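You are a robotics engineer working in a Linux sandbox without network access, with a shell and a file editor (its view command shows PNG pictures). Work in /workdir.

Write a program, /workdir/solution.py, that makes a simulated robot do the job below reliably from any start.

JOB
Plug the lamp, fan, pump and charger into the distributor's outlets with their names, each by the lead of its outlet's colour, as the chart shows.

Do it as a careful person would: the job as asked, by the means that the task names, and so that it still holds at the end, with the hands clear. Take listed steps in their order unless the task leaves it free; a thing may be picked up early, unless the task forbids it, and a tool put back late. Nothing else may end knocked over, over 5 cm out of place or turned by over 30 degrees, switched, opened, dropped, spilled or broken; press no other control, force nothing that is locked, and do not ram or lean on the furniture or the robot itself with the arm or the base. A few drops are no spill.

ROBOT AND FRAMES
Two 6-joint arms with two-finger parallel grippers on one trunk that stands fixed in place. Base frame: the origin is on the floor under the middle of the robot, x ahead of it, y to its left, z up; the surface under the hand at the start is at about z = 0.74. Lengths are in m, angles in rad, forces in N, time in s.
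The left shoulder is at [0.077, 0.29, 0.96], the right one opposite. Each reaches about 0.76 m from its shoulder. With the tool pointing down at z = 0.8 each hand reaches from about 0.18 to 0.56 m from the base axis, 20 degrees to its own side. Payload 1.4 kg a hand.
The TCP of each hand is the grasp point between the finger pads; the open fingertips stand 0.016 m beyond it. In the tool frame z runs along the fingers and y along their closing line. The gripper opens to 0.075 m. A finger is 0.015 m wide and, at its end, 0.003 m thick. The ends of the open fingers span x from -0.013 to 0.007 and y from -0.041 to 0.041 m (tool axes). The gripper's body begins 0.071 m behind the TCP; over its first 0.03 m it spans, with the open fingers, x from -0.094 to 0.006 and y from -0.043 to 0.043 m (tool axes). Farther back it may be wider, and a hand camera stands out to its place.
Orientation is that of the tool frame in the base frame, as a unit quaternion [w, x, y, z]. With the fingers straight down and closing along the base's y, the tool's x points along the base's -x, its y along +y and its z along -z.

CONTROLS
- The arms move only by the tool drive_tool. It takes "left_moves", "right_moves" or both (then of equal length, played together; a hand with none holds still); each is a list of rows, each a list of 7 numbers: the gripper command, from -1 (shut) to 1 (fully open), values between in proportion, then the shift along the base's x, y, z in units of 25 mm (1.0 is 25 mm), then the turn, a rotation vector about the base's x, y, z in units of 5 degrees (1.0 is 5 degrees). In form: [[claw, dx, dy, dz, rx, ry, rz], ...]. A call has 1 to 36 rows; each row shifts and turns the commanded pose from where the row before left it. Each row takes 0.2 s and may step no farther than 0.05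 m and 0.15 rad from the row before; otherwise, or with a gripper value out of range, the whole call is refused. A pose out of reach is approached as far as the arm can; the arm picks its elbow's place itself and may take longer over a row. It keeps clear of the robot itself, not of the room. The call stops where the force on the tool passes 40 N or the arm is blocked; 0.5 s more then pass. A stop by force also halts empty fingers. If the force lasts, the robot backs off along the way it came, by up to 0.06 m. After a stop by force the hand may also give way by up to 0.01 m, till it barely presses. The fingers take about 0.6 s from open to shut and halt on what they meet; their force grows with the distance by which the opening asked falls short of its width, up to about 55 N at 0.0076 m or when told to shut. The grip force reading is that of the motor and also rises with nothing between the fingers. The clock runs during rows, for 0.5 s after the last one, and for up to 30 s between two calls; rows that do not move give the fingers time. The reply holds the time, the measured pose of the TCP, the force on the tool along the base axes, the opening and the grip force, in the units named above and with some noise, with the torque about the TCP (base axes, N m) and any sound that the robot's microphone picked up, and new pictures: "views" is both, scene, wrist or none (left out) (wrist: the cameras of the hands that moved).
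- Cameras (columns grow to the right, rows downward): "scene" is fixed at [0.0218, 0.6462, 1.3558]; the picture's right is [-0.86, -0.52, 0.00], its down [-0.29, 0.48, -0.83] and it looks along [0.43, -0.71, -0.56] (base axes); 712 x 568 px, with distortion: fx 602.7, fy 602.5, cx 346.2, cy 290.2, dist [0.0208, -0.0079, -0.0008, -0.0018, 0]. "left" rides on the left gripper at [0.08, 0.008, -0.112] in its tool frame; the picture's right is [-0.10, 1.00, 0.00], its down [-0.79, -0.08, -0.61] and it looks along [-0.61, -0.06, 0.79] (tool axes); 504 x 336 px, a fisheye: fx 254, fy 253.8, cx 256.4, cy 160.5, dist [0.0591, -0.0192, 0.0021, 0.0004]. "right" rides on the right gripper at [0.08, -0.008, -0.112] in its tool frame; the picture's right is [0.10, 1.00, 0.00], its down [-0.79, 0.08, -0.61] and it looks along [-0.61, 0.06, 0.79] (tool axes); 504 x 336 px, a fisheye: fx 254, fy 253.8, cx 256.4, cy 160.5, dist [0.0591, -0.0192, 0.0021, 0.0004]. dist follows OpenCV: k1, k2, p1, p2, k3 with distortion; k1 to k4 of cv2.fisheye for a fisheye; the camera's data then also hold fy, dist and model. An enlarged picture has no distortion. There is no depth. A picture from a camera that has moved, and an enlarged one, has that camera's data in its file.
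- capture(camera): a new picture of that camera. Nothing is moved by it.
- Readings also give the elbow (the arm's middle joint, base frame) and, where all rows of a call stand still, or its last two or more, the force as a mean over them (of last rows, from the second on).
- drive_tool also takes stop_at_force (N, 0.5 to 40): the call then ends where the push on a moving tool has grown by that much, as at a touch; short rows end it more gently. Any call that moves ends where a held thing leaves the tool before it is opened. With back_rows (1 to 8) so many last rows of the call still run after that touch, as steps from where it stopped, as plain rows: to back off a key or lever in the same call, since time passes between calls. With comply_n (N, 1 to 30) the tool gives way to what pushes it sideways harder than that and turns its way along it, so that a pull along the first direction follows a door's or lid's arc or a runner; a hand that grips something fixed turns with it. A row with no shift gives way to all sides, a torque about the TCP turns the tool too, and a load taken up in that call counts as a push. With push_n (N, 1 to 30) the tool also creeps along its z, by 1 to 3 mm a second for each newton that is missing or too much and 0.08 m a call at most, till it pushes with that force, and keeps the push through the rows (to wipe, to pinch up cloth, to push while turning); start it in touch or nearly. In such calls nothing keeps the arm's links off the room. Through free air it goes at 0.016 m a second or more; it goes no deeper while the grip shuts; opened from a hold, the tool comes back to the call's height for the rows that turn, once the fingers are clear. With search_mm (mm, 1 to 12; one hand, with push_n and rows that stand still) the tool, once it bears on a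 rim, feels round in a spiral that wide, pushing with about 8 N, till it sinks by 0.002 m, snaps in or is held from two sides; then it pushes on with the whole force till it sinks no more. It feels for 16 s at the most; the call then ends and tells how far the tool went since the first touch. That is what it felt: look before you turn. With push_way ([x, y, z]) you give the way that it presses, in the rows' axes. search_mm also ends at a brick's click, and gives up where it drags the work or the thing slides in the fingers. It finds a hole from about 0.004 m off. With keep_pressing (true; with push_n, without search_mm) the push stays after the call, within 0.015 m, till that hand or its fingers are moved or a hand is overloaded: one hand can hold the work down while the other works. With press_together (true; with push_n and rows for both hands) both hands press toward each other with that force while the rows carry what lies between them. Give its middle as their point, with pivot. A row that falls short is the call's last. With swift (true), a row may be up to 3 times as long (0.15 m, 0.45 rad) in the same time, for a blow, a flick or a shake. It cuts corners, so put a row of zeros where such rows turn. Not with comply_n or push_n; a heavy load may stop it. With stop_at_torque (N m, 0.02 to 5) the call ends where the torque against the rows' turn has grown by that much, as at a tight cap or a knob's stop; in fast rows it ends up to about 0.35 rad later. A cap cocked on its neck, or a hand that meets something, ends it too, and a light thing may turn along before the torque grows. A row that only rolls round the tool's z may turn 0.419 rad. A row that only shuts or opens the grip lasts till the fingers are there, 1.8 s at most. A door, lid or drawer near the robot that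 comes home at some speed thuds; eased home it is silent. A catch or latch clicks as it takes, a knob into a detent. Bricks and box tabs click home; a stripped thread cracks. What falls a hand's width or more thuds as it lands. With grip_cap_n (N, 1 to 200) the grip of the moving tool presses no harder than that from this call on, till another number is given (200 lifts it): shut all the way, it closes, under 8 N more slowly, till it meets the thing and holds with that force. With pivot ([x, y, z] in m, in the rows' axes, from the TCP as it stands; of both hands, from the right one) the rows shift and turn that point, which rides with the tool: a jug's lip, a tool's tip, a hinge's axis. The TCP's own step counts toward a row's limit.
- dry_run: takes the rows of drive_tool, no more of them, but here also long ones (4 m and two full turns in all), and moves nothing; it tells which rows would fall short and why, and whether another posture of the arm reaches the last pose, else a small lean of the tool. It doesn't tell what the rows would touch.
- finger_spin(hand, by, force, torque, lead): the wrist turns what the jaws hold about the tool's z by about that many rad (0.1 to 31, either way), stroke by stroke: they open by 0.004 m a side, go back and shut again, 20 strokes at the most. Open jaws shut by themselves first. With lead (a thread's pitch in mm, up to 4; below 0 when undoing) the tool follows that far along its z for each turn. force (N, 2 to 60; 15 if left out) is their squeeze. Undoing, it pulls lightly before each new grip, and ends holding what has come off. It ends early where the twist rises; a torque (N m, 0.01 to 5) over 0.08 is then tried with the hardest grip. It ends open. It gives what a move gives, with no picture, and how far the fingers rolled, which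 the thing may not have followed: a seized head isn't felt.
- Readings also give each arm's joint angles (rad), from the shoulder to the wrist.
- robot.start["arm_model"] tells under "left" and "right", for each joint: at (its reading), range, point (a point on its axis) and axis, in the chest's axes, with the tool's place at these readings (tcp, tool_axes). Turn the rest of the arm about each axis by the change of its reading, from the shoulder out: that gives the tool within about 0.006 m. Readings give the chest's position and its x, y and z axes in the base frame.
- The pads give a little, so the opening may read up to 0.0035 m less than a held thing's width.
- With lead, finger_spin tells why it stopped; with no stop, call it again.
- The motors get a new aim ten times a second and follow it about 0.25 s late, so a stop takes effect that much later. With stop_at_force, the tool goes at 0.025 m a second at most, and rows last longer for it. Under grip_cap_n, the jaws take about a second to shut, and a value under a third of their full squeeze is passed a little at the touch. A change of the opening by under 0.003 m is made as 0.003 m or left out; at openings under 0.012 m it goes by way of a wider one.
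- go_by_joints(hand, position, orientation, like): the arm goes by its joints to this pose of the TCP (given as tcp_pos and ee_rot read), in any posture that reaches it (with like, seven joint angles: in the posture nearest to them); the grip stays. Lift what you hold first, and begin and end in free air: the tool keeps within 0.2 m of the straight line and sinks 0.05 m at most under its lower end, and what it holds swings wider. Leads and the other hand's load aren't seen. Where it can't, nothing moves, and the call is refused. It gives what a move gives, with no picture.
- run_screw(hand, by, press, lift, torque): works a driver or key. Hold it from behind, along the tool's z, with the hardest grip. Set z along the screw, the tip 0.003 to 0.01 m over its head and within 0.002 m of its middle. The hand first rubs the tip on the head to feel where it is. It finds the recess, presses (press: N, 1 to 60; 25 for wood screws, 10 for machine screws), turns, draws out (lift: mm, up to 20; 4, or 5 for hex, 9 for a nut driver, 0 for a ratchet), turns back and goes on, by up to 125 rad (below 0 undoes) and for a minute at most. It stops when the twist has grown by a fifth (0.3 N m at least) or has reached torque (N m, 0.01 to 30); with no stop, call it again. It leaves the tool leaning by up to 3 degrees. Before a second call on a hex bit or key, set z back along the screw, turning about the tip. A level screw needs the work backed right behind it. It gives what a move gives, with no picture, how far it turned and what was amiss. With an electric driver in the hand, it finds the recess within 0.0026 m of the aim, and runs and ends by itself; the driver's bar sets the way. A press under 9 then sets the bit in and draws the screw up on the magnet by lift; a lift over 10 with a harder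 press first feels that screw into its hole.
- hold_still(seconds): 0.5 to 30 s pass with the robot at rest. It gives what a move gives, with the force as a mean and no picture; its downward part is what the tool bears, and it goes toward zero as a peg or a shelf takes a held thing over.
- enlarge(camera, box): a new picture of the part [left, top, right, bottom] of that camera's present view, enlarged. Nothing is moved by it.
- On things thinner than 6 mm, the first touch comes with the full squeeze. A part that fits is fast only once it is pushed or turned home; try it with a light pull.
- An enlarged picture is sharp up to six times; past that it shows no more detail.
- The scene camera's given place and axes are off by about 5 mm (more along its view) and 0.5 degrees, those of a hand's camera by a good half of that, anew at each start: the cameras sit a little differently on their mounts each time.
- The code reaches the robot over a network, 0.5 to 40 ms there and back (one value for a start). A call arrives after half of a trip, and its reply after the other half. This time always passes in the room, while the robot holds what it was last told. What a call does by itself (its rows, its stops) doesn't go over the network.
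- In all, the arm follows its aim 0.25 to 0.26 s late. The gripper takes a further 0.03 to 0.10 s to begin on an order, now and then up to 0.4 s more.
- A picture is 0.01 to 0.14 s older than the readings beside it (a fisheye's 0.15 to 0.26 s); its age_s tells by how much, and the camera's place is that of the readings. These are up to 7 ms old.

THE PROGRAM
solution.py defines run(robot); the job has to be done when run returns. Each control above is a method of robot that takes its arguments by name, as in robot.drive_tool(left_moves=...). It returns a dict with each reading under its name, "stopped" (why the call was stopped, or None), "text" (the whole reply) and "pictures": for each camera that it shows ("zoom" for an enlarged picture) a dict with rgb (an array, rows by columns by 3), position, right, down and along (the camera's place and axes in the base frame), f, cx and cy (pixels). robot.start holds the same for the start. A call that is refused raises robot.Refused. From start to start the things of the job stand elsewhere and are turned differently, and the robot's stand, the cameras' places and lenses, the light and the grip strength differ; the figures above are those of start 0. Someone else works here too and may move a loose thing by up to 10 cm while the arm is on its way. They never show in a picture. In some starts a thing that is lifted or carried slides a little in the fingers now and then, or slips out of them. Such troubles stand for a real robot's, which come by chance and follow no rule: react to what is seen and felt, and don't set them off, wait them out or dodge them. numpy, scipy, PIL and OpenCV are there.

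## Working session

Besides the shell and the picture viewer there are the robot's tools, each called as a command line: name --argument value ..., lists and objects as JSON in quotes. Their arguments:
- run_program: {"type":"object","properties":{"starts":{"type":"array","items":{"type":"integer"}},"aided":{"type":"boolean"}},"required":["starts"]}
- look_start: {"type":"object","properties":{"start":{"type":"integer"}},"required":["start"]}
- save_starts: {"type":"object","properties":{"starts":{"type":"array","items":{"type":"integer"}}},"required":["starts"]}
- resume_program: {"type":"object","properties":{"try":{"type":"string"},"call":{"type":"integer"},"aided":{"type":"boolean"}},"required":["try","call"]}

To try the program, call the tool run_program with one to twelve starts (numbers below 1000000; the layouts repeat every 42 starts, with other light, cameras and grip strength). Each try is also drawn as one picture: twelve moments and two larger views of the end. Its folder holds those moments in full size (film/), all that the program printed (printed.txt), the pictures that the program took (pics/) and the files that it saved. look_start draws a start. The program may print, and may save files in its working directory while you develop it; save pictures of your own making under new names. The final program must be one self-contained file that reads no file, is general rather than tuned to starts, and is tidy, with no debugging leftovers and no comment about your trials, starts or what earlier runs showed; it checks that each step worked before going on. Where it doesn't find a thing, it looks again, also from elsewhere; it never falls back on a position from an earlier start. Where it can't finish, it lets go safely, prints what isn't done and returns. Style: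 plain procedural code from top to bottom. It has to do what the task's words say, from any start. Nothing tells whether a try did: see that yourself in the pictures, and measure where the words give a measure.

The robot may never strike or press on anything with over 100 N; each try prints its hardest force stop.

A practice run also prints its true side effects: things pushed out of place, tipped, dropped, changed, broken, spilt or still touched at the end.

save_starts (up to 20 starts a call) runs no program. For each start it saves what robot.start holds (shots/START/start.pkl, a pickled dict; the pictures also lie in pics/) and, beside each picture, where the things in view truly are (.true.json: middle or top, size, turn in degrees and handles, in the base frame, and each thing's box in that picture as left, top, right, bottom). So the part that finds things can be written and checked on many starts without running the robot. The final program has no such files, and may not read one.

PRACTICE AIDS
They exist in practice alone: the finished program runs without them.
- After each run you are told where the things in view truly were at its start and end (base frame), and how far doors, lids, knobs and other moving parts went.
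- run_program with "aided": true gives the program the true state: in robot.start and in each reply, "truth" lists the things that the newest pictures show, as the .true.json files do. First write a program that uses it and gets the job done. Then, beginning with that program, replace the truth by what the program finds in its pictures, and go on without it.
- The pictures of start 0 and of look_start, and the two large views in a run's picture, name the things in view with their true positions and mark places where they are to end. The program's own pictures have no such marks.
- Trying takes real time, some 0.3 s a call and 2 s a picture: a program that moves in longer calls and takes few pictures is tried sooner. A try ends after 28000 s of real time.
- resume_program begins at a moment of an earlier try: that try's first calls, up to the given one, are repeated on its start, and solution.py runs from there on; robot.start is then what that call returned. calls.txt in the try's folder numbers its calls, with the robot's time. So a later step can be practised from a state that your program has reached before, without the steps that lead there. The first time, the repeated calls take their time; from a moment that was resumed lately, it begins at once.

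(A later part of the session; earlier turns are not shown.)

```bash
cd /workdir; for d in $(ls -d runs/* | tail -4); do echo $d; cut -c1-220 $d/log.txt; done
```

```text
runs/013_start13
   3.9    locate left n=146 err=[ 1.   1.5 -7.1] [33.8 16.2  3.5] new=[ 1.   1.5 -7.1] [33.8 16.2  3.5]
   9.4    locate right n=191 err=[ 2.4 -2.4  1.7] [-23.1 -20.2   7.7] new=[ 2.4 -2.4  1.7] [-23.1 -20.2   7.7]
   9.4 bench [ 0.483 -0.095  0.74 ] yaw -0.1 colours [0, 1, 2, 3]
  13.6    locate right n=148 err=[ 1.2 -3.2  1.4] [ 3.5 -3.1  5.2] new=[-0.2 -0.5  0.1] [-2.  -3.4 -2.4]
  13.6    locate right n=179 err=[ 1.3 -3.1  1.4] [ 3.8 -3.2  5. ] new=[-0.1 -0.4  0.1] [-1.7 -3.5 -2.6]
  16.5    locate right n=210 err=[ 2.9 -1.9  1.4] [1.  2.1 2.6] new=[0.2 0.  0.1] [ 0.7 -1.5 -2.7]
  16.5    locate right n=388 err=[ 3.  -1.8  1.4] [1.  1.3 2.4] new=[0.3 0.1 0.1] [ 0.7 -2.3 -3. ]
  21.8    locate left n=139 err=[0.7 0.8 0.5] [-2.  -0.6  0.7] new=[-0.1  0.1  0.2] [ 0.1  1.8 -0.1]
  21.8    locate left n=216 err=[0.7 0.4 0.6] [-2.7 -1.  -0.2] new=[-0.1 -0.3  0.2] [-0.7  1.4 -1. ]
  21.8 labels (0, 2, 3, 1) margin 0.89 [[0.99, 0.06, 0.14, 0.13], [0.44, 0.22, 0.62, -0.08], [0.17, 0.04, -0.09, 0.19], [0.05, 0.98, 0.17, 0.16]]
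  24.1    locate left n=79 err=[1.4 0.1 0.5] [-0.4 -0.3  1. ] new=[ 0.6 -0.2  0.2] [1.5 0.7 0.8]
  24.1       yellow score 1.12 at [-0.026 -0.436  0.007] -60 shares 0.04 0.04 fill 0.85
  24.1       yellow score 1.11 at [-0.039 -0.238  0.006] -69 shares 0.76 0.70 fill 0.98
  24.1       yellow score 1.07 at [-0.042 -0.226  0.007] 99 shares 0.38 0.41 fill 0.92
  24.1       yellow score 1.05 at [-0.037 -0.407  0.007] 105 shares 0.22 0.15 fill 1.00
  24.1       yellow score 1.04 at [-0.031 -0.424  0.007] -90 shares 0.15 0.08 fill 0.96
  24.1       blue score 1.23 at [-0.165  0.192  0.006] 91 shares 0.80 0.51 fill 1.00
  24.1       blue score 1.23 at [-0.21   0.19   0.007] 91 shares 0.76 0.58 fill 1.00
  24.1       blue score 1.05 at [-0.164  0.182  0.007] 94 shares 0.33 0.47 fill 0.98
  24.1       blue score 1.04 at [-0.208  0.177  0.007] -76 shares 0.35 0.27 fill 0.83
  24.1       blue score 0.83 at [-0.21   0.197  0.007] -90 shares 0.41 0.47 fill 0.86
  24.1       red score 1.22 at [-0.14  -0.25   0.007] 75 shares 0.79 0.84 fill 0.96
  24.1       red score 1.12 at [-0.138 -0.233  0.007] 88 shares 0.32 0.33 fill 0.99
  24.1       red score 1.09 at [-0.187 -0.239  0.007] -105 shares 0.77 0.58 fill 0.64
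  24.1       red score 1.01 at [-0.183 -0.226  0.007] -110 shares 0.21 0.29 fill 0.79
  24.1       red score 0.87 at [-0.139 -0.228  0.008] -97 shares 0.10 0.26 fill 0.92
  24.1       green score 1.20 at [-0.103  0.273  0.007] 80 shares 0.78 0.48 fill 1.00
  24.1       green score 1.06 at [-0.103  0.259  0.007] -83 shares 0.31 0.31 fill 0.75
  24.1       green score 0.83 at [-0.104  0.248  0.007] -81 shares 0.14 0.17 fill 0.48
  24.1       green score 0.82 at [-0.1    0.288  0.007] 76 shares 0.23 0.24 fill 0.52
  24.1       green score 0.55 at [-0.105  0.234  0.007] -86 shares 0.20 0.11 fill 0.16
  29.2    locate right n=65 err=[ 2.6 -2.8  0.8] [3.1 0.7 0.1] new=[ 0.2  0.  -0. ] [ 0.7  1.1 -0. ]
  29.2       yellow score 1.25 at [-0.056 -0.411  0.007] 96 shares 0.33 0.19 fill 1.00
  29.2       yellow score 1.22 at [-0.04  -0.239  0.007] -71 shares 0.87 0.69 fill 1.00
  29.2       yellow score 1.11 at [-0.047 -0.227  0.007] 125 shares 0.34 0.33 fill 0.95
  29.2       yellow score 1.06 at [-0.021 -0.495  0.007] -69 shares 0.30 0.33 fill 1.00
  29.2       yellow score 1.05 at [-0.09  -0.496  0.007] -74 shares 0.33 0.31 fill 0.93
  29.2       blue score 1.25 at [-0.209  0.195  0.007] 90 shares 0.79 0.64 fill 1.00
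  29.2       blue score 1.24 at [-0.164  0.195  0.006] 90 shares 0.76 0.68 fill 1.00
  29.2       blue score 1.14 at [-0.164  0.187  0.007] -98 shares 0.40 0.34 fill 1.00
  29.2       blue score 1.10 at [-0.211  0.181  0.007] -100 shares 0.35 0.27 fill 1.00
  29.2       blue score 0.95 at [-0.207  0.169  0.007] 101 shares 0.13 0.20 fill 0.75
  29.2       red score 1.24 at [-0.141 -0.25   0.007] -108 shares 0.92 0.68 fill 1.00
  29.2       red score 1.24 at [-0.189 -0.24   0.006] -108 shares 0.84 0.64 fill 1.00
  29.2       red score 1.08 at [-0.139 -0.235  0.007] 90 shares 0.33 0.34 fill 0.87
  29.2       red score 1.04 at [-0.183 -0.228  0.007] 55 shares 0.34 0.35 fill 0.77
  29.2       red score 0.89 at [-0.144 -0.259  0.007] 72 shares 0.37 0.41 fill 0.77
  29.2       green score 1.22 at [-0.057  0.269  0.006] 80 shares 0.85 0.79 fill 1.00
  29.2       green score 1.20 at [-0.102  0.277  0.006] 80 shares 0.94 0.85 fill 1.00
  29.2       green score 1.17 at [-0.059  0.265  0.008] -101 shares 0.82 0.74 fill 1.00
  29.2       green score 1.15 at [-0.103  0.273  0.008] 80 shares 0.73 0.94 fill 1.00
  29.2       green score 0.89 at [-0.058  0.247  0.007] -90 shares 0.34 0.32 fill 0.68
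  29.2 survey r(-0.141,-0.250,-108,0.92,1.00) r(-0.189,-0.240,-108,0.84,1.00) y(-0.040,-0.239,-71,0.87,1.00) b(-0.165,0.192,91,0.80,1.00) b(-0.210,0.190,91,0.76,1.00) g(-0.103,0.273,80,0.78,1.00) g(-0.057,0.269,80,0.85,1
runs/013_start2
   4.1    locate left n=162 err=[0.9 0.3 0.2] [  3.4 -13.5  -1.2] new=[0.9 0.3 0.2] [  3.4 -13.5  -1.2]
   9.7    locate right n=168 err=[-0.3 -1.  -0.1] [-14.6 -13.1   6.9] new=[-0.3 -1.  -0.1] [-14.6 -13.1   6.9]
   9.7 bench [0.482 0.012 0.74 ] yaw 0.4 colours [0, 1, 2, 3]
  13.3    locate right n=131 err=[-1.1 -1.3  0.7] [-1.9  1.2  5.8] new=[-0.7 -0.5  0.2] [-2.9  1.5 -1.1]
  13.3    locate right n=192 err=[-0.9 -1.8  0.8] [-2.5  0.1  4.7] new=[-0.5 -0.9  0.4] [-3.5  0.3 -2.1]
  16.0    locate right n=179 err=[-0.6 -1.6  0.8] [-5.3  3.1  2.4] new=[-0.5  0.1  0. ] [-2.2  0.6 -2.8]
  16.0    locate right n=125 err=[-0.5 -1.5  0.7] [-4.2  2.4  2.3] new=[-0.4  0.3  0. ] [-1.1 -0.1 -2.8]
  21.5    locate left n=135 err=[0.8 0.2 0.6] [-2.3  0.7 -2.7] new=[ 0.  -0.2  0. ] [-1.4  1.1 -1.3]
  21.5    locate left n=201 err=[ 0.8 -0.3  0.6] [-3.2  0.1 -3.6] new=[ 0.  -0.7  0.1] [-2.3  0.5 -2.2]
  21.5 labels (0, 2, 3, 1) margin 0.06 [[-0.13, 0.12, 0.1, 0.04], [0.39, 0.2, 0.95, -0.0], [-0.1, 0.01, -0.16, 0.13], [0.04, 0.97, 0.23, 0.05]]
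  26.1    locate right n=135 err=[-0.8 -1.7  0.7] [-3.3  0.9  4.5] new=[-0.1 -0.1 -0.1] [-0.5 -0.1  0.7]
  26.1    locate right n=176 err=[-0.6 -1.7  0.6] [-4.3  0.1  4.5] new=[ 0.1 -0.2 -0.1] [-1.5 -0.9  0.7]
  31.4    locate left n=183 err=[ 1.2 -0.5  0.7] [-0.7  1.9 -5.1] new=[0.5 0.  0.2] [ 0.9  2.3 -1.5]
  31.4    locate left n=351 err=[ 1.2 -0.8  0.7] [-1.7  1.1 -5.9] new=[ 0.5 -0.3  0.2] [-0.1  1.6 -2.4]
  34.5    locate left n=125 err=[ 0.8 -0.1  0.7] [-2.9  0.2 -3.2] new=[-0.  -0.1  0.1] [ 0.8 -0.2  0.5]
  34.5    locate left n=182 err=[ 0.8 -0.3  0.8] [-4.3 -0.1 -3.8] new=[ 0.  -0.3  0.2] [-0.6 -0.5 -0.1]
  34.5 labels (0, 2, 3, 1) margin 0.71 [[0.86, 0.13, 0.57, 0.04], [0.79, 0.19, 1.94, 0.08], [-0.1, -0.08, -0.35, -0.22], [0.05, 1.04, 0.47, -0.1]]
  37.1    locate left n=82 err=[ 1.  -0.7  0.5] [-2.2  0.3 -3.7] new=[-0.  -0.1  0.2] [0.6 0.2 0.4]
  37.1       yellow score 1.19 at [-0.093 -0.193  0.006] -113 shares 0.84 0.61 fill 1.00
  37.1       yellow score 1.17 at [-0.091 -0.188  0.007] -111 shares 0.50 0.55 fill 1.00
  37.1       yellow score 1.15 at [-0.052 -0.213  0.006] -110 shares 0.83 0.48 fill 1.00
  37.1       yellow score 1.13 at [-0.05  -0.206  0.007] -113 shares 0.36 0.50 fill 0.95
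  37.1       yellow score 1.12 at [-0.023 -0.461  0.007] -79 shares 0.16 0.16 fill 0.91
  37.1       blue score 1.20 at [-0.126  0.2    0.006] 97 shares 0.85 0.63 fill 1.00
  37.1       blue score 1.19 at [-0.081  0.205  0.006] 96 shares 0.88 0.66 fill 1.00
  37.1       blue score 1.07 at [-0.08   0.194  0.007] 98 shares 0.38 0.42 fill 0.95
  37.1       blue score 1.06 at [-0.124  0.189  0.007] 97 shares 0.33 0.41 fill 0.97
  37.1       blue score 0.83 at [-0.127  0.21   0.007] 96 shares 0.42 0.41 fill 0.70
  37.1       red score 1.21 at [-0.114 -0.279  0.007] 91 shares 0.76 0.83 fill 0.99
  37.1       red score 1.12 at [-0.114 -0.266  0.007] 97 shares 0.35 0.35 fill 1.00
  37.1       red score 1.03 at [-0.159 -0.276  0.007] -90 shares 0.77 0.71 fill 0.64
  37.1       red score 0.93 at [-0.155 -0.256  0.007] 72 shares 0.18 0.17 fill 0.61
  37.1       red score 0.91 at [-0.112 -0.295  0.007] -74 shares 0.27 0.27 fill 0.43
  37.1       green score 1.15 at [-0.026  0.378  0.006] 96 shares 0.89 0.70 fill 1.00
  37.1       green score 1.05 at [-0.025  0.371  0.007] 99 shares 0.42 0.47 fill 0.98
  37.1       green score 0.99 at [0.018 0.385 0.007] -88 shares 0.56 0.42 fill 1.00
  37.1       green score 0.95 at [0.018 0.395 0.007] -90 shares 0.21 0.34 fill 0.71
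  37.1       green score 0.82 at [-0.024  0.358  0.007] 94 shares 0.12 0.26 fill 0.82
  43.6    locate right n=65 err=[-0.7 -2.1  0.8] [-1.   0.1  2.8] new=[-0.3 -0.3 -0.2] [2.1 0.3 0.4]
  43.6       yellow score 1.24 at [-0.055 -0.41   0.007] 97 shares 0.29 0.22 fill 1.00
  43.6       yellow score 1.20 at [-0.094 -0.192  0.007] -115 shares 0.91 0.68 fill 1.00
  43.6       yellow score 1.17 at [-0.053 -0.211  0.007] -116 shares 0.88 0.70 fill 1.00
  43.6       yellow score 1.09 at [-0.051 -0.206  0.007] -115 shares 0.42 0.55 fill 0.99
  43.6       yellow score 1.08 at [-0.09  -0.183  0.007] 65 shares 0.41 0.44 fill 0.95
  43.6       blue score 1.23 at [-0.08   0.206  0.007] 92 shares 0.84 0.67 fill 1.00
  43.6       blue score 1.21 at [-0.125  0.202  0.007] 94 shares 0.79 0.79 fill 0.99
  43.6       blue score 1.13 at [-0.08   0.196  0.007] -92 shares 0.45 0.45 fill 1.00
  43.6       blue score 1.11 at [-0.125  0.197  0.007] 95 shares 0.35 0.45 fill 1.00
  43.6       blue score 0.91 at [-0.12   0.181  0.008] -72 shares 0.22 0.22 fill 0.60
  43.6       red score 1.24 at [-0.114 -0.278  0.007] -91 shares 0.88 0.68 fill 1.00
  43.6       red score 1.24 at [-0.159 -0.277  0.006] -91 shares 0.86 0.65 fill 1.00
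  43.6       red score 1.09 at [-0.116 -0.266  0.007] 105 shares 0.32 0.26 fill 0.96
  43.6       red score 1.06 at [-0.16  -0.268  0.007] 100 shares 0.37 0.25 fill 0.99
  43.6       red score 0.88 at [-0.111 -0.254  0.007] 69 shares 0.18 0.08 fill 0.47
  43.6       green score 1.20 at [-0.025  0.382  0.006] 97 shares 0.43 0.31 fill 0.97
  43.6       green score 1.17 at [0.02  0.387 0.006] 91 shares 0.64 0.58 fill 0.99
  43.6       green score 1.17 at [0.019 0.382 0.008] -86 shares 0.67 0.66 fill 0.99
  43.6       green score 1.14 at [-0.026  0.374  0.007] 91 shares 0.44 0.52 fill 1.00
  43.6       green score 0.89 at [-0.024  0.361  0.008] 96 shares 0.20 0.32 fill 0.87
  43.6 survey y(-0.094,-0.192,-115,0.91,1.00) b(-0.081,0.205,96,0.88,1.00) r(-0.114,-0.278,-91,0.88,1.00) b(-0.126,0.200,97,0.85,1.00) r(-0.159,-0.277,-91,0.86,1.00) y(-0.053,-0.211,-116,0.88,1.00) g(-0.026,0.378,96,0.89
runs/013_start22
   4.0    locate left n=77 err=[-0.6 -0.9 -4.9] [10.7 40.3 -7.9] new=[-0.6 -0.9 -4.9] [10.7 40.3 -7.9]
   9.6    locate right n=89 err=[1.8 1.7 3.2] [ 3.2 -8.9  8.8] new=[1.8 1.7 3.2] [ 3.2 -8.9  8.8]
   9.6 bench [ 0.42  -0.335  0.74 ] yaw -43.3 colours [0, 1, 2, 3]
  14.4    locate right n=122 err=[ 1.  -1.8  0.1] [ 9.9 -0.2  0.9] new=[-0.7 -0.6  0.2] [ 8.4 -3.1 -4. ]
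  14.4    locate right n=208 err=[ 1.6 -2.3  0.6] [11.  -1.7 -2.1] new=[-0.1 -1.2  0.8] [ 9.5 -4.5 -7. ]
  17.8    locate right n=177 err=[ 2.4 -0.9  0.4] [ 2.1  4.1 -0.1] new=[-0.2 -0.4  0. ] [0.7 1.5 0.4]
  17.8    locate right n=340 err=[ 2.5 -1.6  0.5] [ 0.5  3.4 -1.3] new=[-0.1 -1.2  0.1] [-0.8  0.7 -0.9]
  20.0    locate right n=142 err=[ 2.5 -0.3  0.6] [-7.8  3.3 -0.5] new=[-0.2  0.1  0.1] [-1.6 -0.   0.1]
  20.0    locate right n=211 err=[ 2.4 -0.4  0.5] [-7.4  3.5 -1.3] new=[-0.3 -0.1  0. ] [-1.2  0.2 -0.7]
  20.0 labels (0, 2, 3, 1) margin 0.41 [[0.17, 0.13, 0.51, 0.13], [0.15, 0.19, 0.91, -0.01], [-0.08, 0.07, 0.03, 0.79], [0.01, 0.96, 0.24, 0.07]]
  23.6    locate right n=76 err=[ 1.5 -2.1  0. ] [ 8.1 -1.4 -4.1] new=[-0.1 -0.1 -0.1] [1.6 0.6 0. ]
  23.6       yellow score 1.24 at [-0.057 -0.412  0.007] 105 shares 0.31 0.24 fill 1.00
  23.6       yellow score 1.24 at [-0.053 -0.141  0.007] -77 shares 0.82 0.64 fill 1.00
  23.6       yellow score 1.21 at [-0.096 -0.152  0.007] -79 shares 0.63 0.49 fill 1.00
  23.6       yellow score 1.09 at [-0.098 -0.139  0.007] 98 shares 0.36 0.36 fill 0.89
  23.6       yellow score 1.07 at [-0.058 -0.129  0.007] 125 shares 0.34 0.30 fill 0.94
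  23.6       blue score 1.20 at [-0.079  0.332  0.007] 60 shares 0.57 0.58 fill 0.97
  23.6       blue score 1.11 at [-0.083  0.324  0.008] -121 shares 0.38 0.39 fill 1.00
  23.6       blue score 0.88 at [-0.073  0.344  0.007] 63 shares 0.33 0.33 fill 0.56
  23.6       blue score 0.82 at [-0.093  0.305  0.006] -121 shares 0.27 0.27 fill 0.75
  23.6       blue score 0.49 at [-0.104  0.302  0.007] -124 shares 0.34 0.26 fill 0.07
  23.6       red score 1.23 at [-0.049 -0.323  0.007] -91 shares 0.26 0.35 fill 0.99
  23.6       red score 1.23 at [-0.049 -0.336  0.007] -95 shares 0.85 0.67 fill 1.00
  23.6       red score 0.89 at [-0.047 -0.351  0.007] -70 shares 0.30 0.27 fill 0.53
  23.6       red score 0.87 at [-0.048 -0.306  0.007] 90 shares 0.00 0.00 fill 0.69
  23.6       red score 0.66 at [-0.036 -0.126  0.007] 106 shares 0.28 0.00 fill 0.38
  23.6       green score 1.23 at [-0.07   0.221  0.006] 88 shares 0.84 0.72 fill 1.00
  23.6       green score 1.21 at [-0.025  0.223  0.006] -94 shares 0.50 0.57 fill 1.00
  23.6       green score 1.19 at [-0.028  0.213  0.007] -100 shares 0.44 0.39 fill 1.00
  23.6       green score 1.17 at [-0.072  0.208  0.007] -101 shares 0.29 0.29 fill 1.00
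  23.6       green score 0.89 at [-0.032  0.196  0.007] -102 shares 0.27 0.27 fill 0.79
  30.3    locate left n=135 err=[ 0.1 -0.1  1.3] [ 2.5 -4.6  1.4] new=[0.5 0.5 0.7] [-1.5 -0.7  1.9]
  30.3       yellow score 1.22 at [-0.094 -0.154  0.007] -79 shares 0.80 0.72 fill 1.00
  30.3       yellow score 1.20 at [-0.051 -0.143  0.007] -74 shares 0.88 0.69 fill 1.00
  30.3       yellow score 1.15 at [-0.058 -0.128  0.007] 123 shares 0.33 0.36 fill 0.98
  30.3       yellow score 1.15 at [-0.096 -0.145  0.007] 101 shares 0.38 0.28 fill 0.98
  30.3       yellow score 0.99 at [-0.024  0.504  0.007] -178 shares 0.38 0.19 fill 0.52
  30.3       blue score 1.21 at [-0.113  0.358  0.006] 53 shares 0.91 0.71 fill 1.00
  30.3       blue score 1.20 at [-0.077  0.331  0.006] -127 shares 0.74 0.78 fill 1.00
  30.3       blue score 1.14 at [-0.082  0.326  0.008] -129 shares 0.48 0.41 fill 1.00
  30.3       blue score 1.11 at [-0.123  0.347  0.007] -136 shares 0.41 0.42 fill 0.97
  30.3       blue score 0.86 at [-0.126  0.336  0.007] -115 shares 0.23 0.22 fill 0.78
  30.3       red score 1.17 at [-0.043 -0.345  0.007] -65 shares 0.45 0.40 fill 0.68
  30.3       red score 1.15 at [-0.048 -0.33   0.007] -81 shares 0.55 0.71 fill 1.00
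  30.3       red score 0.98 at [-0.047 -0.32   0.007] -95 shares 0.13 0.26 fill 0.83
  30.3       red score 0.78 at [-0.048 -0.356  0.006] -94 shares 0.26 0.26 fill 0.51
  30.3       red score 0.71 at [-0.045 -0.3    0.007] -93 shares 0.03 0.13 fill 0.35
  30.3       green score 1.17 at [-0.069  0.219  0.006] 90 shares 0.79 0.57 fill 1.00
  30.3       green score 1.07 at [-0.071  0.209  0.007] -112 shares 0.38 0.32 fill 0.99
  30.3       green score 1.07 at [-0.026  0.22   0.006] 85 shares 0.67 0.35 fill 1.00
  30.3       green score 1.07 at [-0.027  0.212  0.007] -107 shares 0.19 0.21 fill 0.99
  30.3       green score 0.86 at [-0.064  0.232  0.007] 59 shares 0.24 0.17 fill 0.54
  30.3 survey b(-0.113,0.358,53,0.91,1.00) r(-0.049,-0.336,-95,0.85,1.00) y(-0.053,-0.141,-77,0.82,1.00) g(-0.069,0.219,90,0.79,1.00) y(-0.094,-0.154,-79,0.80,1.00) b(-0.077,0.331,-127,0.78,1.00) g(-0.026,0.220,85,0.67,1
runs/013_start24
   5.1    locate left n=155 err=[-2.3 -0.1  3.2] [-18.9   4.1   3.2] new=[-2.3 -0.1  3.2] [-18.9   4.1   3.2]
  10.6    locate right n=136 err=[ 0.3 -0.2 -1.6] [-10.9  -2.2   2.1] new=[ 0.3 -0.2 -1.6] [-10.9  -2.2   2.1]
  10.6 bench [0.527 0.007 0.74 ] yaw -1.8 colours [0, 1, 2, 3]
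  14.8    locate right n=110 err=[-1.  -0.9 -0.1] [-11.8   1.2   2.4] new=[-1.  -0.6 -0.4] [-12.1   3.   -1.5]
  14.8    locate right n=143 err=[-1.4 -1.2 -0.7] [-16.1   1.    4.9] new=[-1.4 -0.9 -0.9] [-16.5   2.7   1. ]
  22.0    locate left n=204 err=[-2.   0.1 -1.9] [-5.9  0.2 -0.4] new=[ 0.1 -0.4 -0.1] [-3.5  0.3 -4.9]
  22.0    locate left n=390 err=[-1.9  0.4 -1.8] [-5.7 -0.4 -0.3] new=[ 0.1 -0.1 -0. ] [-3.3 -0.4 -4.9]
  25.4    locate left n=167 err=[-2.3 -1.1 -1.9] [ 1.4 -0.   2.5] new=[-0.3 -0.3  0.1] [ 2.1 -0.7  1.6]
  25.4    locate left n=223 err=[-2.3 -1.3 -1.9] [ 1.3 -0.6  2. ] new=[-0.3 -0.4  0.1] [ 2.  -1.3  1. ]
  25.4 labels (0, 2, 3, 1) margin 0.80 [[0.98, 0.02, 0.43, 0.22], [0.42, 0.24, 0.98, 0.15], [0.15, 0.03, 0.05, 0.19], [0.04, 1.0, 0.24, 0.04]]
  27.7    locate left n=80 err=[-2.3 -0.7 -0.9] [-0.3  1.1  1.5] new=[ 0.2 -0.1  0.3] [0.7 0.8 0.4]
  27.7       yellow score 1.18 at [-0.054 -0.215  0.006] -83 shares 0.91 0.84 fill 1.00
  27.7       yellow score 1.18 at [-0.056 -0.205  0.007] 102 shares 0.39 0.39 fill 1.00
  27.7       yellow score 1.17 at [-0.099 -0.217  0.007] -85 shares 0.81 0.68 fill 0.97
  27.7       yellow score 1.14 at [-0.028 -0.434  0.007] -60 shares 0.04 0.04 fill 0.88
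  27.7       yellow score 1.12 at [-0.027  0.507  0.007] 14 shares 0.40 0.45 fill 0.90
  27.7       blue score 1.23 at [-0.186  0.236  0.006] 89 shares 0.92 0.72 fill 1.00
  27.7       blue score 1.23 at [-0.141  0.235  0.007] 88 shares 0.85 0.67 fill 1.00
  27.7       blue score 1.07 at [-0.144  0.221  0.007] -109 shares 0.31 0.28 fill 0.88
  27.7       blue score 1.04 at [-0.189  0.22   0.007] 76 shares 0.29 0.34 fill 0.80
  27.7       blue score 0.83 at [-0.145  0.205  0.007] -111 shares 0.15 0.16 fill 0.56
  27.7       red score 1.21 at [-0.101 -0.31   0.007] -88 shares 0.80 0.75 fill 0.99
  27.7       red score 1.15 at [-0.102 -0.301  0.007] -84 shares 0.29 0.36 fill 1.00
  27.7       red score 1.05 at [-0.146 -0.306  0.007] 93 shares 0.42 0.54 fill 0.62
  27.7       red score 0.94 at [-0.143 -0.293  0.007] 75 shares 0.40 0.33 fill 0.67
  27.7       red score 0.91 at [-0.105 -0.283  0.007] 96 shares 0.29 0.23 fill 0.86
  27.7       green score 1.05 at [-0.08   0.287  0.007] 89 shares 0.68 0.58 fill 1.00
  27.7       green score 0.96 at [-0.081  0.276  0.007] 87 shares 0.24 0.29 fill 0.79
  27.7       green score 0.77 at [-0.081  0.301  0.007] 92 shares 0.33 0.28 fill 0.58
  27.7       green score 0.55 at [-0.071  0.3    0.007] 47 shares 0.07 0.02 fill 0.37
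  27.7       green score 0.54 at [-0.088  0.297  0.007] 132 shares 0.14 0.07 fill 0.59
  33.3    locate right n=72 err=[-1.1 -2.  -0.2] [-11.9   2.4   5.1] new=[ 0.2 -0.5 -0.2] [2.7 1.1 1.1]
  33.3       yellow score 1.25 at [-0.055 -0.409  0.007] 99 shares 0.32 0.24 fill 1.00
  33.3       yellow score 1.21 at [-0.098 -0.216  0.007] -87 shares 0.85 0.66 fill 1.00
  33.3       yellow score 1.16 at [-0.054 -0.214  0.006] -87 shares 0.85 0.61 fill 1.00
  33.3       yellow score 1.07 at [-0.1   -0.208  0.007] 109 shares 0.39 0.33 fill 1.00
  33.3       yellow score 1.07 at [-0.022 -0.494  0.007] -60 shares 0.00 0.00 fill 1.00
  33.3       blue score 1.20 at [-0.142  0.24   0.007] 89 shares 0.92 0.68 fill 0.96
  33.3       blue score 1.16 at [-0.187  0.24   0.007] -90 shares 0.51 0.66 fill 0.95
  33.3       blue score 1.12 at [-0.142  0.23   0.007] 89 shares 0.42 0.50 fill 1.00
  33.3       blue score 1.06 at [-0.187  0.232  0.007] 89 shares 0.33 0.40 fill 0.97
  33.3       blue score 0.87 at [-0.141  0.242  0.005] 88 shares 0.89 0.57 fill 0.96
  33.3       red score 1.24 at [-0.1   -0.309  0.006] -89 shares 0.82 0.67 fill 1.00
  33.3       red score 1.24 at [-0.145 -0.308  0.007] -90 shares 0.86 0.72 fill 1.00
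  33.3       red score 1.09 at [-0.146 -0.296  0.007] 105 shares 0.32 0.32 fill 0.94
  33.3       red score 1.08 at [-0.102 -0.295  0.007] 108 shares 0.29 0.28 fill 0.93
  33.3       red score 0.84 at [-0.101 -0.286  0.007] -85 shares 0.06 0.25 fill 0.85
  33.3       green score 1.20 at [-0.08   0.293  0.006] 86 shares 0.74 0.66 fill 0.99
  33.3       green score 1.19 at [-0.035  0.292  0.006] 87 shares 0.81 0.73 fill 1.00
  33.3       green score 1.17 at [-0.037  0.28   0.007] -100 shares 0.41 0.41 fill 1.00
  33.3       green score 1.14 at [-0.081  0.287  0.008] -94 shares 0.53 0.55 fill 1.00
  33.3       green score 0.85 at [-0.038  0.269  0.007] -100 shares 0.34 0.27 fill 0.87
  33.3 survey b(-0.186,0.236,89,0.92,1.00) b(-0.141,0.235,88,0.85,1.00) r(-0.145,-0.308,-90,0.86,1.00) y(-0.098,-0.216,-87,0.85,1.00) y(-0.054,-0.214,-87,0.85,1.00) r(-0.100,-0.309,-89,0.82,1.00) g(-0.080,0.287,89,0.68,1
```

```bash
cd /workdir && ls && wc -l src/*.py && cat src/a_geometry.py src/b_arms.py
```

```text
cal1.pkl
cal1.py
cal2.pkl
cal2.py
cal3.py
geo.py
loc.py
mont.py
old
pics
runs
shots
show.py
solution.py
src
start0
stats.py
t1.py
t2.py
t3.py
top.py
v
  137 src/a_geometry.py
  205 src/b_arms.py
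  170 src/c_locate.py
  363 src/core.py
  113 src/d_station.py
  170 src/e_plugs.py
   47 src/exp1.py
   36 src/exp2.py
   37 src/exp3.py
   83 src/plug.py
    7 src/x_collect.py
   21 src/z_debug.py
 1389 total
"""Plugs each device into the distributor's outlet of the same name, by the lead of that outlet's colour.

Poses are 4 x 4 matrices in the bench frame unless said otherwise: its origin is on the table under the
middle of the distributor's face, x runs into the sockets, y to the left and z up. A plug's own x runs
from the middle of its body to its pin.
"""
import itertools

import cv2
import numpy as np
from scipy.optimize import linear_sum_assignment
from scipy.spatial.transform import Rotation

HANDS = ("left", "right")
COLOURS = ("yellow", "blue", "red", "green")
WHITE, METAL = 4, 5
TABLE_Z = 0.74
SOCKET_Z, TOP_Z = 0.036, 0.0522
OUTLET_YS, DEVICE_YS = (0.06, 0.02, -0.02, -0.06), (0.29, 0.17, -0.17, -0.29)
OUTLET_LABEL, DEVICE_LABEL = (0.0142, 0.0372, 0.0143), (0.0184, 0.0503, 0.0187)  # x, width, depth
PIN_TIP, BODY_FRONT, HALF_WIDTH = 0.026, 0.016, 0.007
JOINTS = [0, 1, 3, 4, 5, 6]
STIFFNESS = np.array([88, 88, 88, 11, 11, 11])  # of the joints, N m per rad
FINGERTIP = np.array([0.002, 0, 0.016])
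LEAN = np.radians(20)
REST = np.zeros(6)


# ---------------------------------------------------------------- poses and cameras

def frame(rot, pos):
    pose = np.eye(4)
    pose[:3, :3], pose[:3, 3] = rot, pos
    return pose


def inverse(pose):
    return frame(pose[:3, :3].T, -pose[:3, :3].T @ pose[:3, 3])


def apply(pose, points):
    return np.asarray(points) @ pose[:3, :3].T + pose[:3, 3]


def turn(vector):
    return cv2.Rodrigues(np.asarray(vector, float))[0]


def turn_vector(rot):
    return Rotation.from_matrix(rot).as_rotvec()


def nudged(pose, change, about=None):
    """The pose turned by change[:3] about a point (its own origin if none) and shifted by change[3:]."""
    about = pose[:3, 3] if about is None else about
    rot = turn(change[:3])
    return frame(rot, about - rot @ about + change[3:]) @ pose


def shifted(pose, x=0.0, y=0.0, z=0.0):
    return frame(pose[:3, :3], pose[:3, 3] + [x, y, z])


def level_pose(pos, heading):
    return frame(turn([0, 0, heading]), pos)


def heading_of(pose):
    return np.arctan2(pose[1, 0], pose[0, 0])


def distance(a, b):
    return np.linalg.norm(a[:3, 3] - b[:3, 3])


def wrapped(angle):
    return (angle + np.pi) % (2 * np.pi) - np.pi


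def difference(goal, pose):
    return np.r_[turn_vector(goal[:3, :3] @ pose[:3, :3].T), goal[:3, 3] - pose[:3, 3]]


def tool_pose(pos, heading, lean):
    """Fingers down and leaning ahead by lean; the side away from the camera faces heading."""
    return frame(turn([0, 0, heading]) @ turn([0, np.pi - lean, 0]), pos)


def camera_pose(pic):
    axes = np.array([pic["right"], pic["down"], pic["along"]]).T
    return frame(Rotation.from_matrix(axes).as_matrix(), pic["position"])


def pixels(pic, points):
    """Where points given in the camera's own axes lie in its picture."""
    dist = pic.get("dist")
    if pic.get("model") == "fisheye":
        radius = np.hypot(points[..., 0], points[..., 1]) + 1e-9
        angle = np.arctan2(radius, points[..., 2])
        scale = angle * np.polyval(np.r_[dist[::-1], 1], angle ** 2) / radius
        x, y = points[..., 0] * scale, points[..., 1] * scale
    else:
        depth = np.maximum(points[..., 2], 1e-4)
        x, y = points[..., 0] / depth, points[..., 1] / depth
        if dist is not None:
            r2 = np.minimum(x * x + y * y, 1.5)
            scale = 1 + dist[0] * r2 + dist[1] * r2 ** 2 + dist[4] * r2 ** 3
            x, y = (x * scale + 2 * dist[2] * x * y + dist[3] * (r2 + 2 * x * x),
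                    y * scale + dist[2] * (r2 + 2 * y * y) + 2 * dist[3] * x * y)
    return np.stack([pic["f"] * x + pic["cx"], pic.get("fy", pic["f"]) * y + pic["cy"]], -1)


def project(pic, camera, points):
    return pixels(pic, apply(inverse(camera), points))


def sample(image, uv):
    uv = np.clip(uv, -1e4, 1e4).astype(np.float32)
    return cv2.remap(image, uv[..., 0], uv[..., 1], cv2.INTER_LINEAR)


def ramp(value, zero, one):
    return np.clip((value - zero) / (one - zero), 0, 1)


def colour_maps(rgb):
    """How much each pixel looks yellow, blue, red, green and white, from 0 to 1."""
    image = cv2.GaussianBlur(rgb.astype(np.float32), (0, 0), 0.7) + 8
    r, b = np.log(image[..., 0] / image[..., 1]), np.log(image[..., 2] / image[..., 1])
    return np.stack([
        ramp(b, -0.5, -0.9) * ramp(r, -0.3, -0.1) * ramp(r, 0.4, 0.3),
        ramp(b, 0.38, 0.55) * ramp(r, -0.5, -0.9) * ramp(image[..., 2], 50, 80),
        ramp(r, 0.35, 0.7) * ramp(b, -0.55, -0.35),
        ramp(b, -0.1, -0.4) * ramp(r, -0.4, -0.9),
        ramp(image.min(2), 50, 110) * ramp(np.hypot(r, b), 0.3, 0.18)], -1)


# ---------------------------------------------------------------- the arms and their errors

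def forward(arm, joints):
    """The tool's pose in the base frame and its Jacobian (turn, then shift)."""
    pose, axes, points = np.eye(4), [], []
    for axis, point, angle in zip(arm["axes"], arm["points"], joints - arm["at"]):
        axes.append(pose[:3, :3] @ axis)
        points.append(apply(pose, point))
        rot = turn(axis * angle)
        pose = pose @ frame(rot, point - rot @ point)
    pose = pose @ arm["tool"]
    axes = np.array(axes)
    return pose, np.r_[axes.T, np.cross(axes, pose[:3, 3] - np.array(points)).T]


def arm_from_start(start, hand):
    model = start["arm_model"][hand]
    chest = frame(np.array(start["chest axes"]).T, start["chest position"])
    axes = np.array(model["axis"])[JOINTS] @ chest[:3, :3].T
    tool = chest @ frame(Rotation.from_matrix(np.array(model["tool_axes"]).T).as_matrix(), model["tcp"])
    return {"axes": axes / np.linalg.norm(axes, axis=1, keepdims=True),
            "points": apply(chest, np.array(model["point"])[JOINTS]),
            "at": np.array(model["at"])[JOINTS], "range": np.array(model["range"])[JOINTS], "tool": tool,
            "side": 1 if hand == "left" else -1, "command": tool, "grip": 1.0, "parked": False,
            "sightings": [], "middle": 0.0, "floor": None}


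def solve_joints(arm, goal, joints=None):
    """The joint angles for a pose in the base frame, or None."""
    if joints is None:
        foot, joints = arm["points"][0], arm["at"].copy()
        swing = np.arctan2(*(goal[:3, 3] - foot)[1::-1]) - np.arctan2(*(arm["tool"][:3, 3] - foot)[1::-1])
        roll = heading_of(goal) - heading_of(arm["tool"]) - swing
        joints[0] += swing * np.sign(arm["axes"][0, 2])
        joints[5] = wrapped(joints[5] + roll * np.sign(arm["axes"][5, 2]))
    for _ in range(14):
        pose, jacobian = forward(arm, joints)
        miss = difference(goal, pose)
        if np.abs(miss).max() < 1e-4:
            return joints
        step = np.linalg.solve(jacobian.T @ jacobian + 1e-5 * np.eye(6), jacobian.T @ miss)
        joints = joints + step * min(1, 0.6 / np.abs(step).max())
    return None


def read_pose(job, hand):
    w, x, y, z = job["reply"][hand + "_ee_rot"]
    return frame(Rotation.from_quat([x, y, z, w]).as_matrix(), job["reply"][hand + "_tcp_pos"])


def read_joints(job, hand):
    return np.array(job["reply"][hand + "_joint angles"])[JOINTS]


def error_basis(job, hand, joints):
    """How errors of the joints, of the tool's seat and of the arm's foot move the tool."""
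    pose, jacobian = forward(job[hand], joints)
    both = np.kron(np.eye(2), job["bench"][:3, :3])
    return np.c_[both @ jacobian * [0.016, 0.012, 0.012, 0.035, 0.035, 0.035],
                 both @ np.kron(np.diag([0.008, 0.003]), pose[:3, :3]),
                 np.diag([0.004, 0.004, 0.015, 0.008, 0.008, 0.006])]


def error_covariance(a, b):
    apart = ((a["joints"][:, None] - b["joints"][None]) ** 2).sum(2)
    wide = np.kron(np.exp(-apart / 0.8), np.diag([0.008] * 3 + [0.0015] * 3) ** 2)
    near = np.kron(np.exp(-apart / 0.01), np.diag([0.004] * 3 + [0.0007] * 3) ** 2)
    play = np.kron(np.eye(len(apart)), np.diag([0.003] * 3 + [0.0005] * 3) ** 2) if a is b else 0
    return a["basis"] @ b["basis"].T + wide + near + play


def learn_errors(job, hand):
    """Fits a Gaussian process to how the hand's sighted poses differ from their readings."""
    seen = job[hand]["sightings"]
    past = {"joints": np.array([s["joints"] for s in seen]),
            "basis": np.concatenate([error_basis(job, hand, s["joints"]) for s in seen])}
    among = error_covariance(past, past)
    for i, sighting in enumerate(seen):
        among[6 * i:6 * i + 6, 6 * i:6 * i + 6] += sighting["cov"]
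    past["inverse"] = np.linalg.inv(among)
    past["weights"] = past["inverse"] @ np.concatenate(
        [difference(s["pose"], job["bench"] @ s["reading"]) for s in seen])
    job[hand]["past"] = past


def expected_error(job, hand, joints):
    """The tool's true pose less its reading at this posture, and the covariance of that."""
    here = {"joints": joints[None], "basis": error_basis(job, hand, joints)}
    prior, past = error_covariance(here, here), job[hand].get("past")
    if past is None:
        return np.zeros(6), prior
    across = error_covariance(past, here)
    return across.T @ past["weights"], prior - across.T @ past["inverse"] @ across


def present_error(job, hand):
    return expected_error(job, hand, read_joints(job, hand))[0]


def true_pose(job, hand, error):
    return nudged(job["bench"] @ read_pose(job, hand), error)


def reading_for(job, goal, error):
    return inverse(job["bench"]) @ nudged(goal, -error)


def posture(job, hand, goal):
    """The joint angles, well inside their ranges, at which the tool truly has this pose; else None."""
    arm = job[hand]
    joints = solve_joints(arm, reading_for(job, goal, REST))
    if joints is not None:
        joints = solve_joints(arm, reading_for(job, goal, expected_error(job, hand, joints)[0]), joints)
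    if joints is None or (joints < arm["range"][:, 0] + 0.06).any() or (joints > arm["range"][:, 1] - 0.06).any():
        return None
    return joints if np.linalg.svd(forward(arm, joints)[1], compute_uv=False)[-1] > 0.03 else None


# ---------------------------------------------------------------- moving

def drive(job, hand, commands, rest=2, **options):
    """Takes the commanded pose through these poses (base frame). Tells whether nothing stopped it."""
    arm, steps = job[hand], []
    for command in commands:
        change = difference(command, arm["command"])
        count = int(max(np.linalg.norm(change[:3]) / 0.145, np.linalg.norm(change[3:]) / 0.048)) + 1
        steps += [change / count] * count
        arm["command"] = command
    rows = [[arm["grip"], *(s[3:] / 0.025).tolist(), *(np.degrees(s[:3]) / 5).tolist()] for s in steps + [REST] * rest]
    while rows:
        part, rows = rows[:36], rows[36:]
        job["reply"] = job["robot"].drive_tool(**{hand + "_moves": part}, **({} if rows else options))
        if job["reply"]["stopped"]:
            log(job, f"   STOP {hand}: {job['reply']['stopped']}")
            arm["command"] = read_pose(job, hand)
            return False
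    return True


def glide(job, hand, command, pace=0.02, **options):
    """Moves the commanded pose along a straight line, by at most pace a row."""
    start = job[hand]["command"]
    change = difference(command, start)
    count = int(np.linalg.norm(change[3:]) / pace) + 1
    return drive(job, hand, [nudged(start, change * (i + 1) / count) for i in range(count)], **options)


def settle(job, hand, reading, tolerance, pace=0.02):
    """In free air, shifts the command until the tool reads as wanted."""
    for attempt in range(5):
        miss = difference(reading, read_pose(job, hand))
        if np.linalg.norm(miss[3:]) < tolerance and np.linalg.norm(miss[:3]) < 15 * tolerance:
            break
        if attempt and np.linalg.norm(miss[3:]) > 0.008:
            return False
        if not glide(job, hand, nudged(job[hand]["command"], miss * (0.7 if attempt else 1)), pace, rest=1):
            return False
    return True


def swing(job, hand, joints, **options):
    """Goes through free air to a posture, no lower than its ends and higher if it passes over the devices."""
    arm = job[hand]
    start = read_joints(job, hand)
    first, last = forward(arm, start)[0], forward(arm, joints)[0]
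    count = int(max(distance(last, first) / 0.035, np.abs(joints - start).max() / 0.13)) + 2
    shares = np.arange(1, count + 1) / count
    path = [forward(arm, start + share * (joints - start))[0] for share in shares]
    for share, pose in zip(shares, path):
        pose[2, 3] = max(pose[2, 3], first[2, 3] + share * (last - first)[2, 3])
    if any((job["bench"] @ pose)[0, 3] > 0.02 and pose[2, 3] < TABLE_Z + 0.15 for pose in path[2:-2]):
        path = [shifted(pose, z=0.06 * np.sin(np.pi * share) ** 0.5) for share, pose in zip(shares, path)]
    arm["parked"] = False
    return drive(job, hand, path, **options) and distance(read_pose(job, hand), last) < 0.025


def park(job, hand):
    """Draws the hand back to its own side, high above the table."""
    arm = job[hand]
    if not arm["parked"]:
        swing(job, hand, solve_joints(arm, tool_pose([0.24, 0.26 * arm["side"], TABLE_Z + 0.24], 0, 0.1)), rest=0)
        arm["parked"] = True


def other(hand):
    return HANDS[1 - HANDS.index(hand)]


def travel(job, hand, goal, **options):
    """Takes the tool to a pose above the bench, with the other hand out of the way."""
    joints = posture(job, hand, goal)
    if joints is None:
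        return False
    park(job, other(hand))
    return swing(job, hand, joints, **options)


def set_opening(job, hand, width):
    job[hand]["grip"] = float(np.clip(width / 0.0375 - 1, -1, 1))


def holds_plug(job, hand):
    return 0.0108 < job["reply"][hand + "_grip_width"] < 0.0148
```

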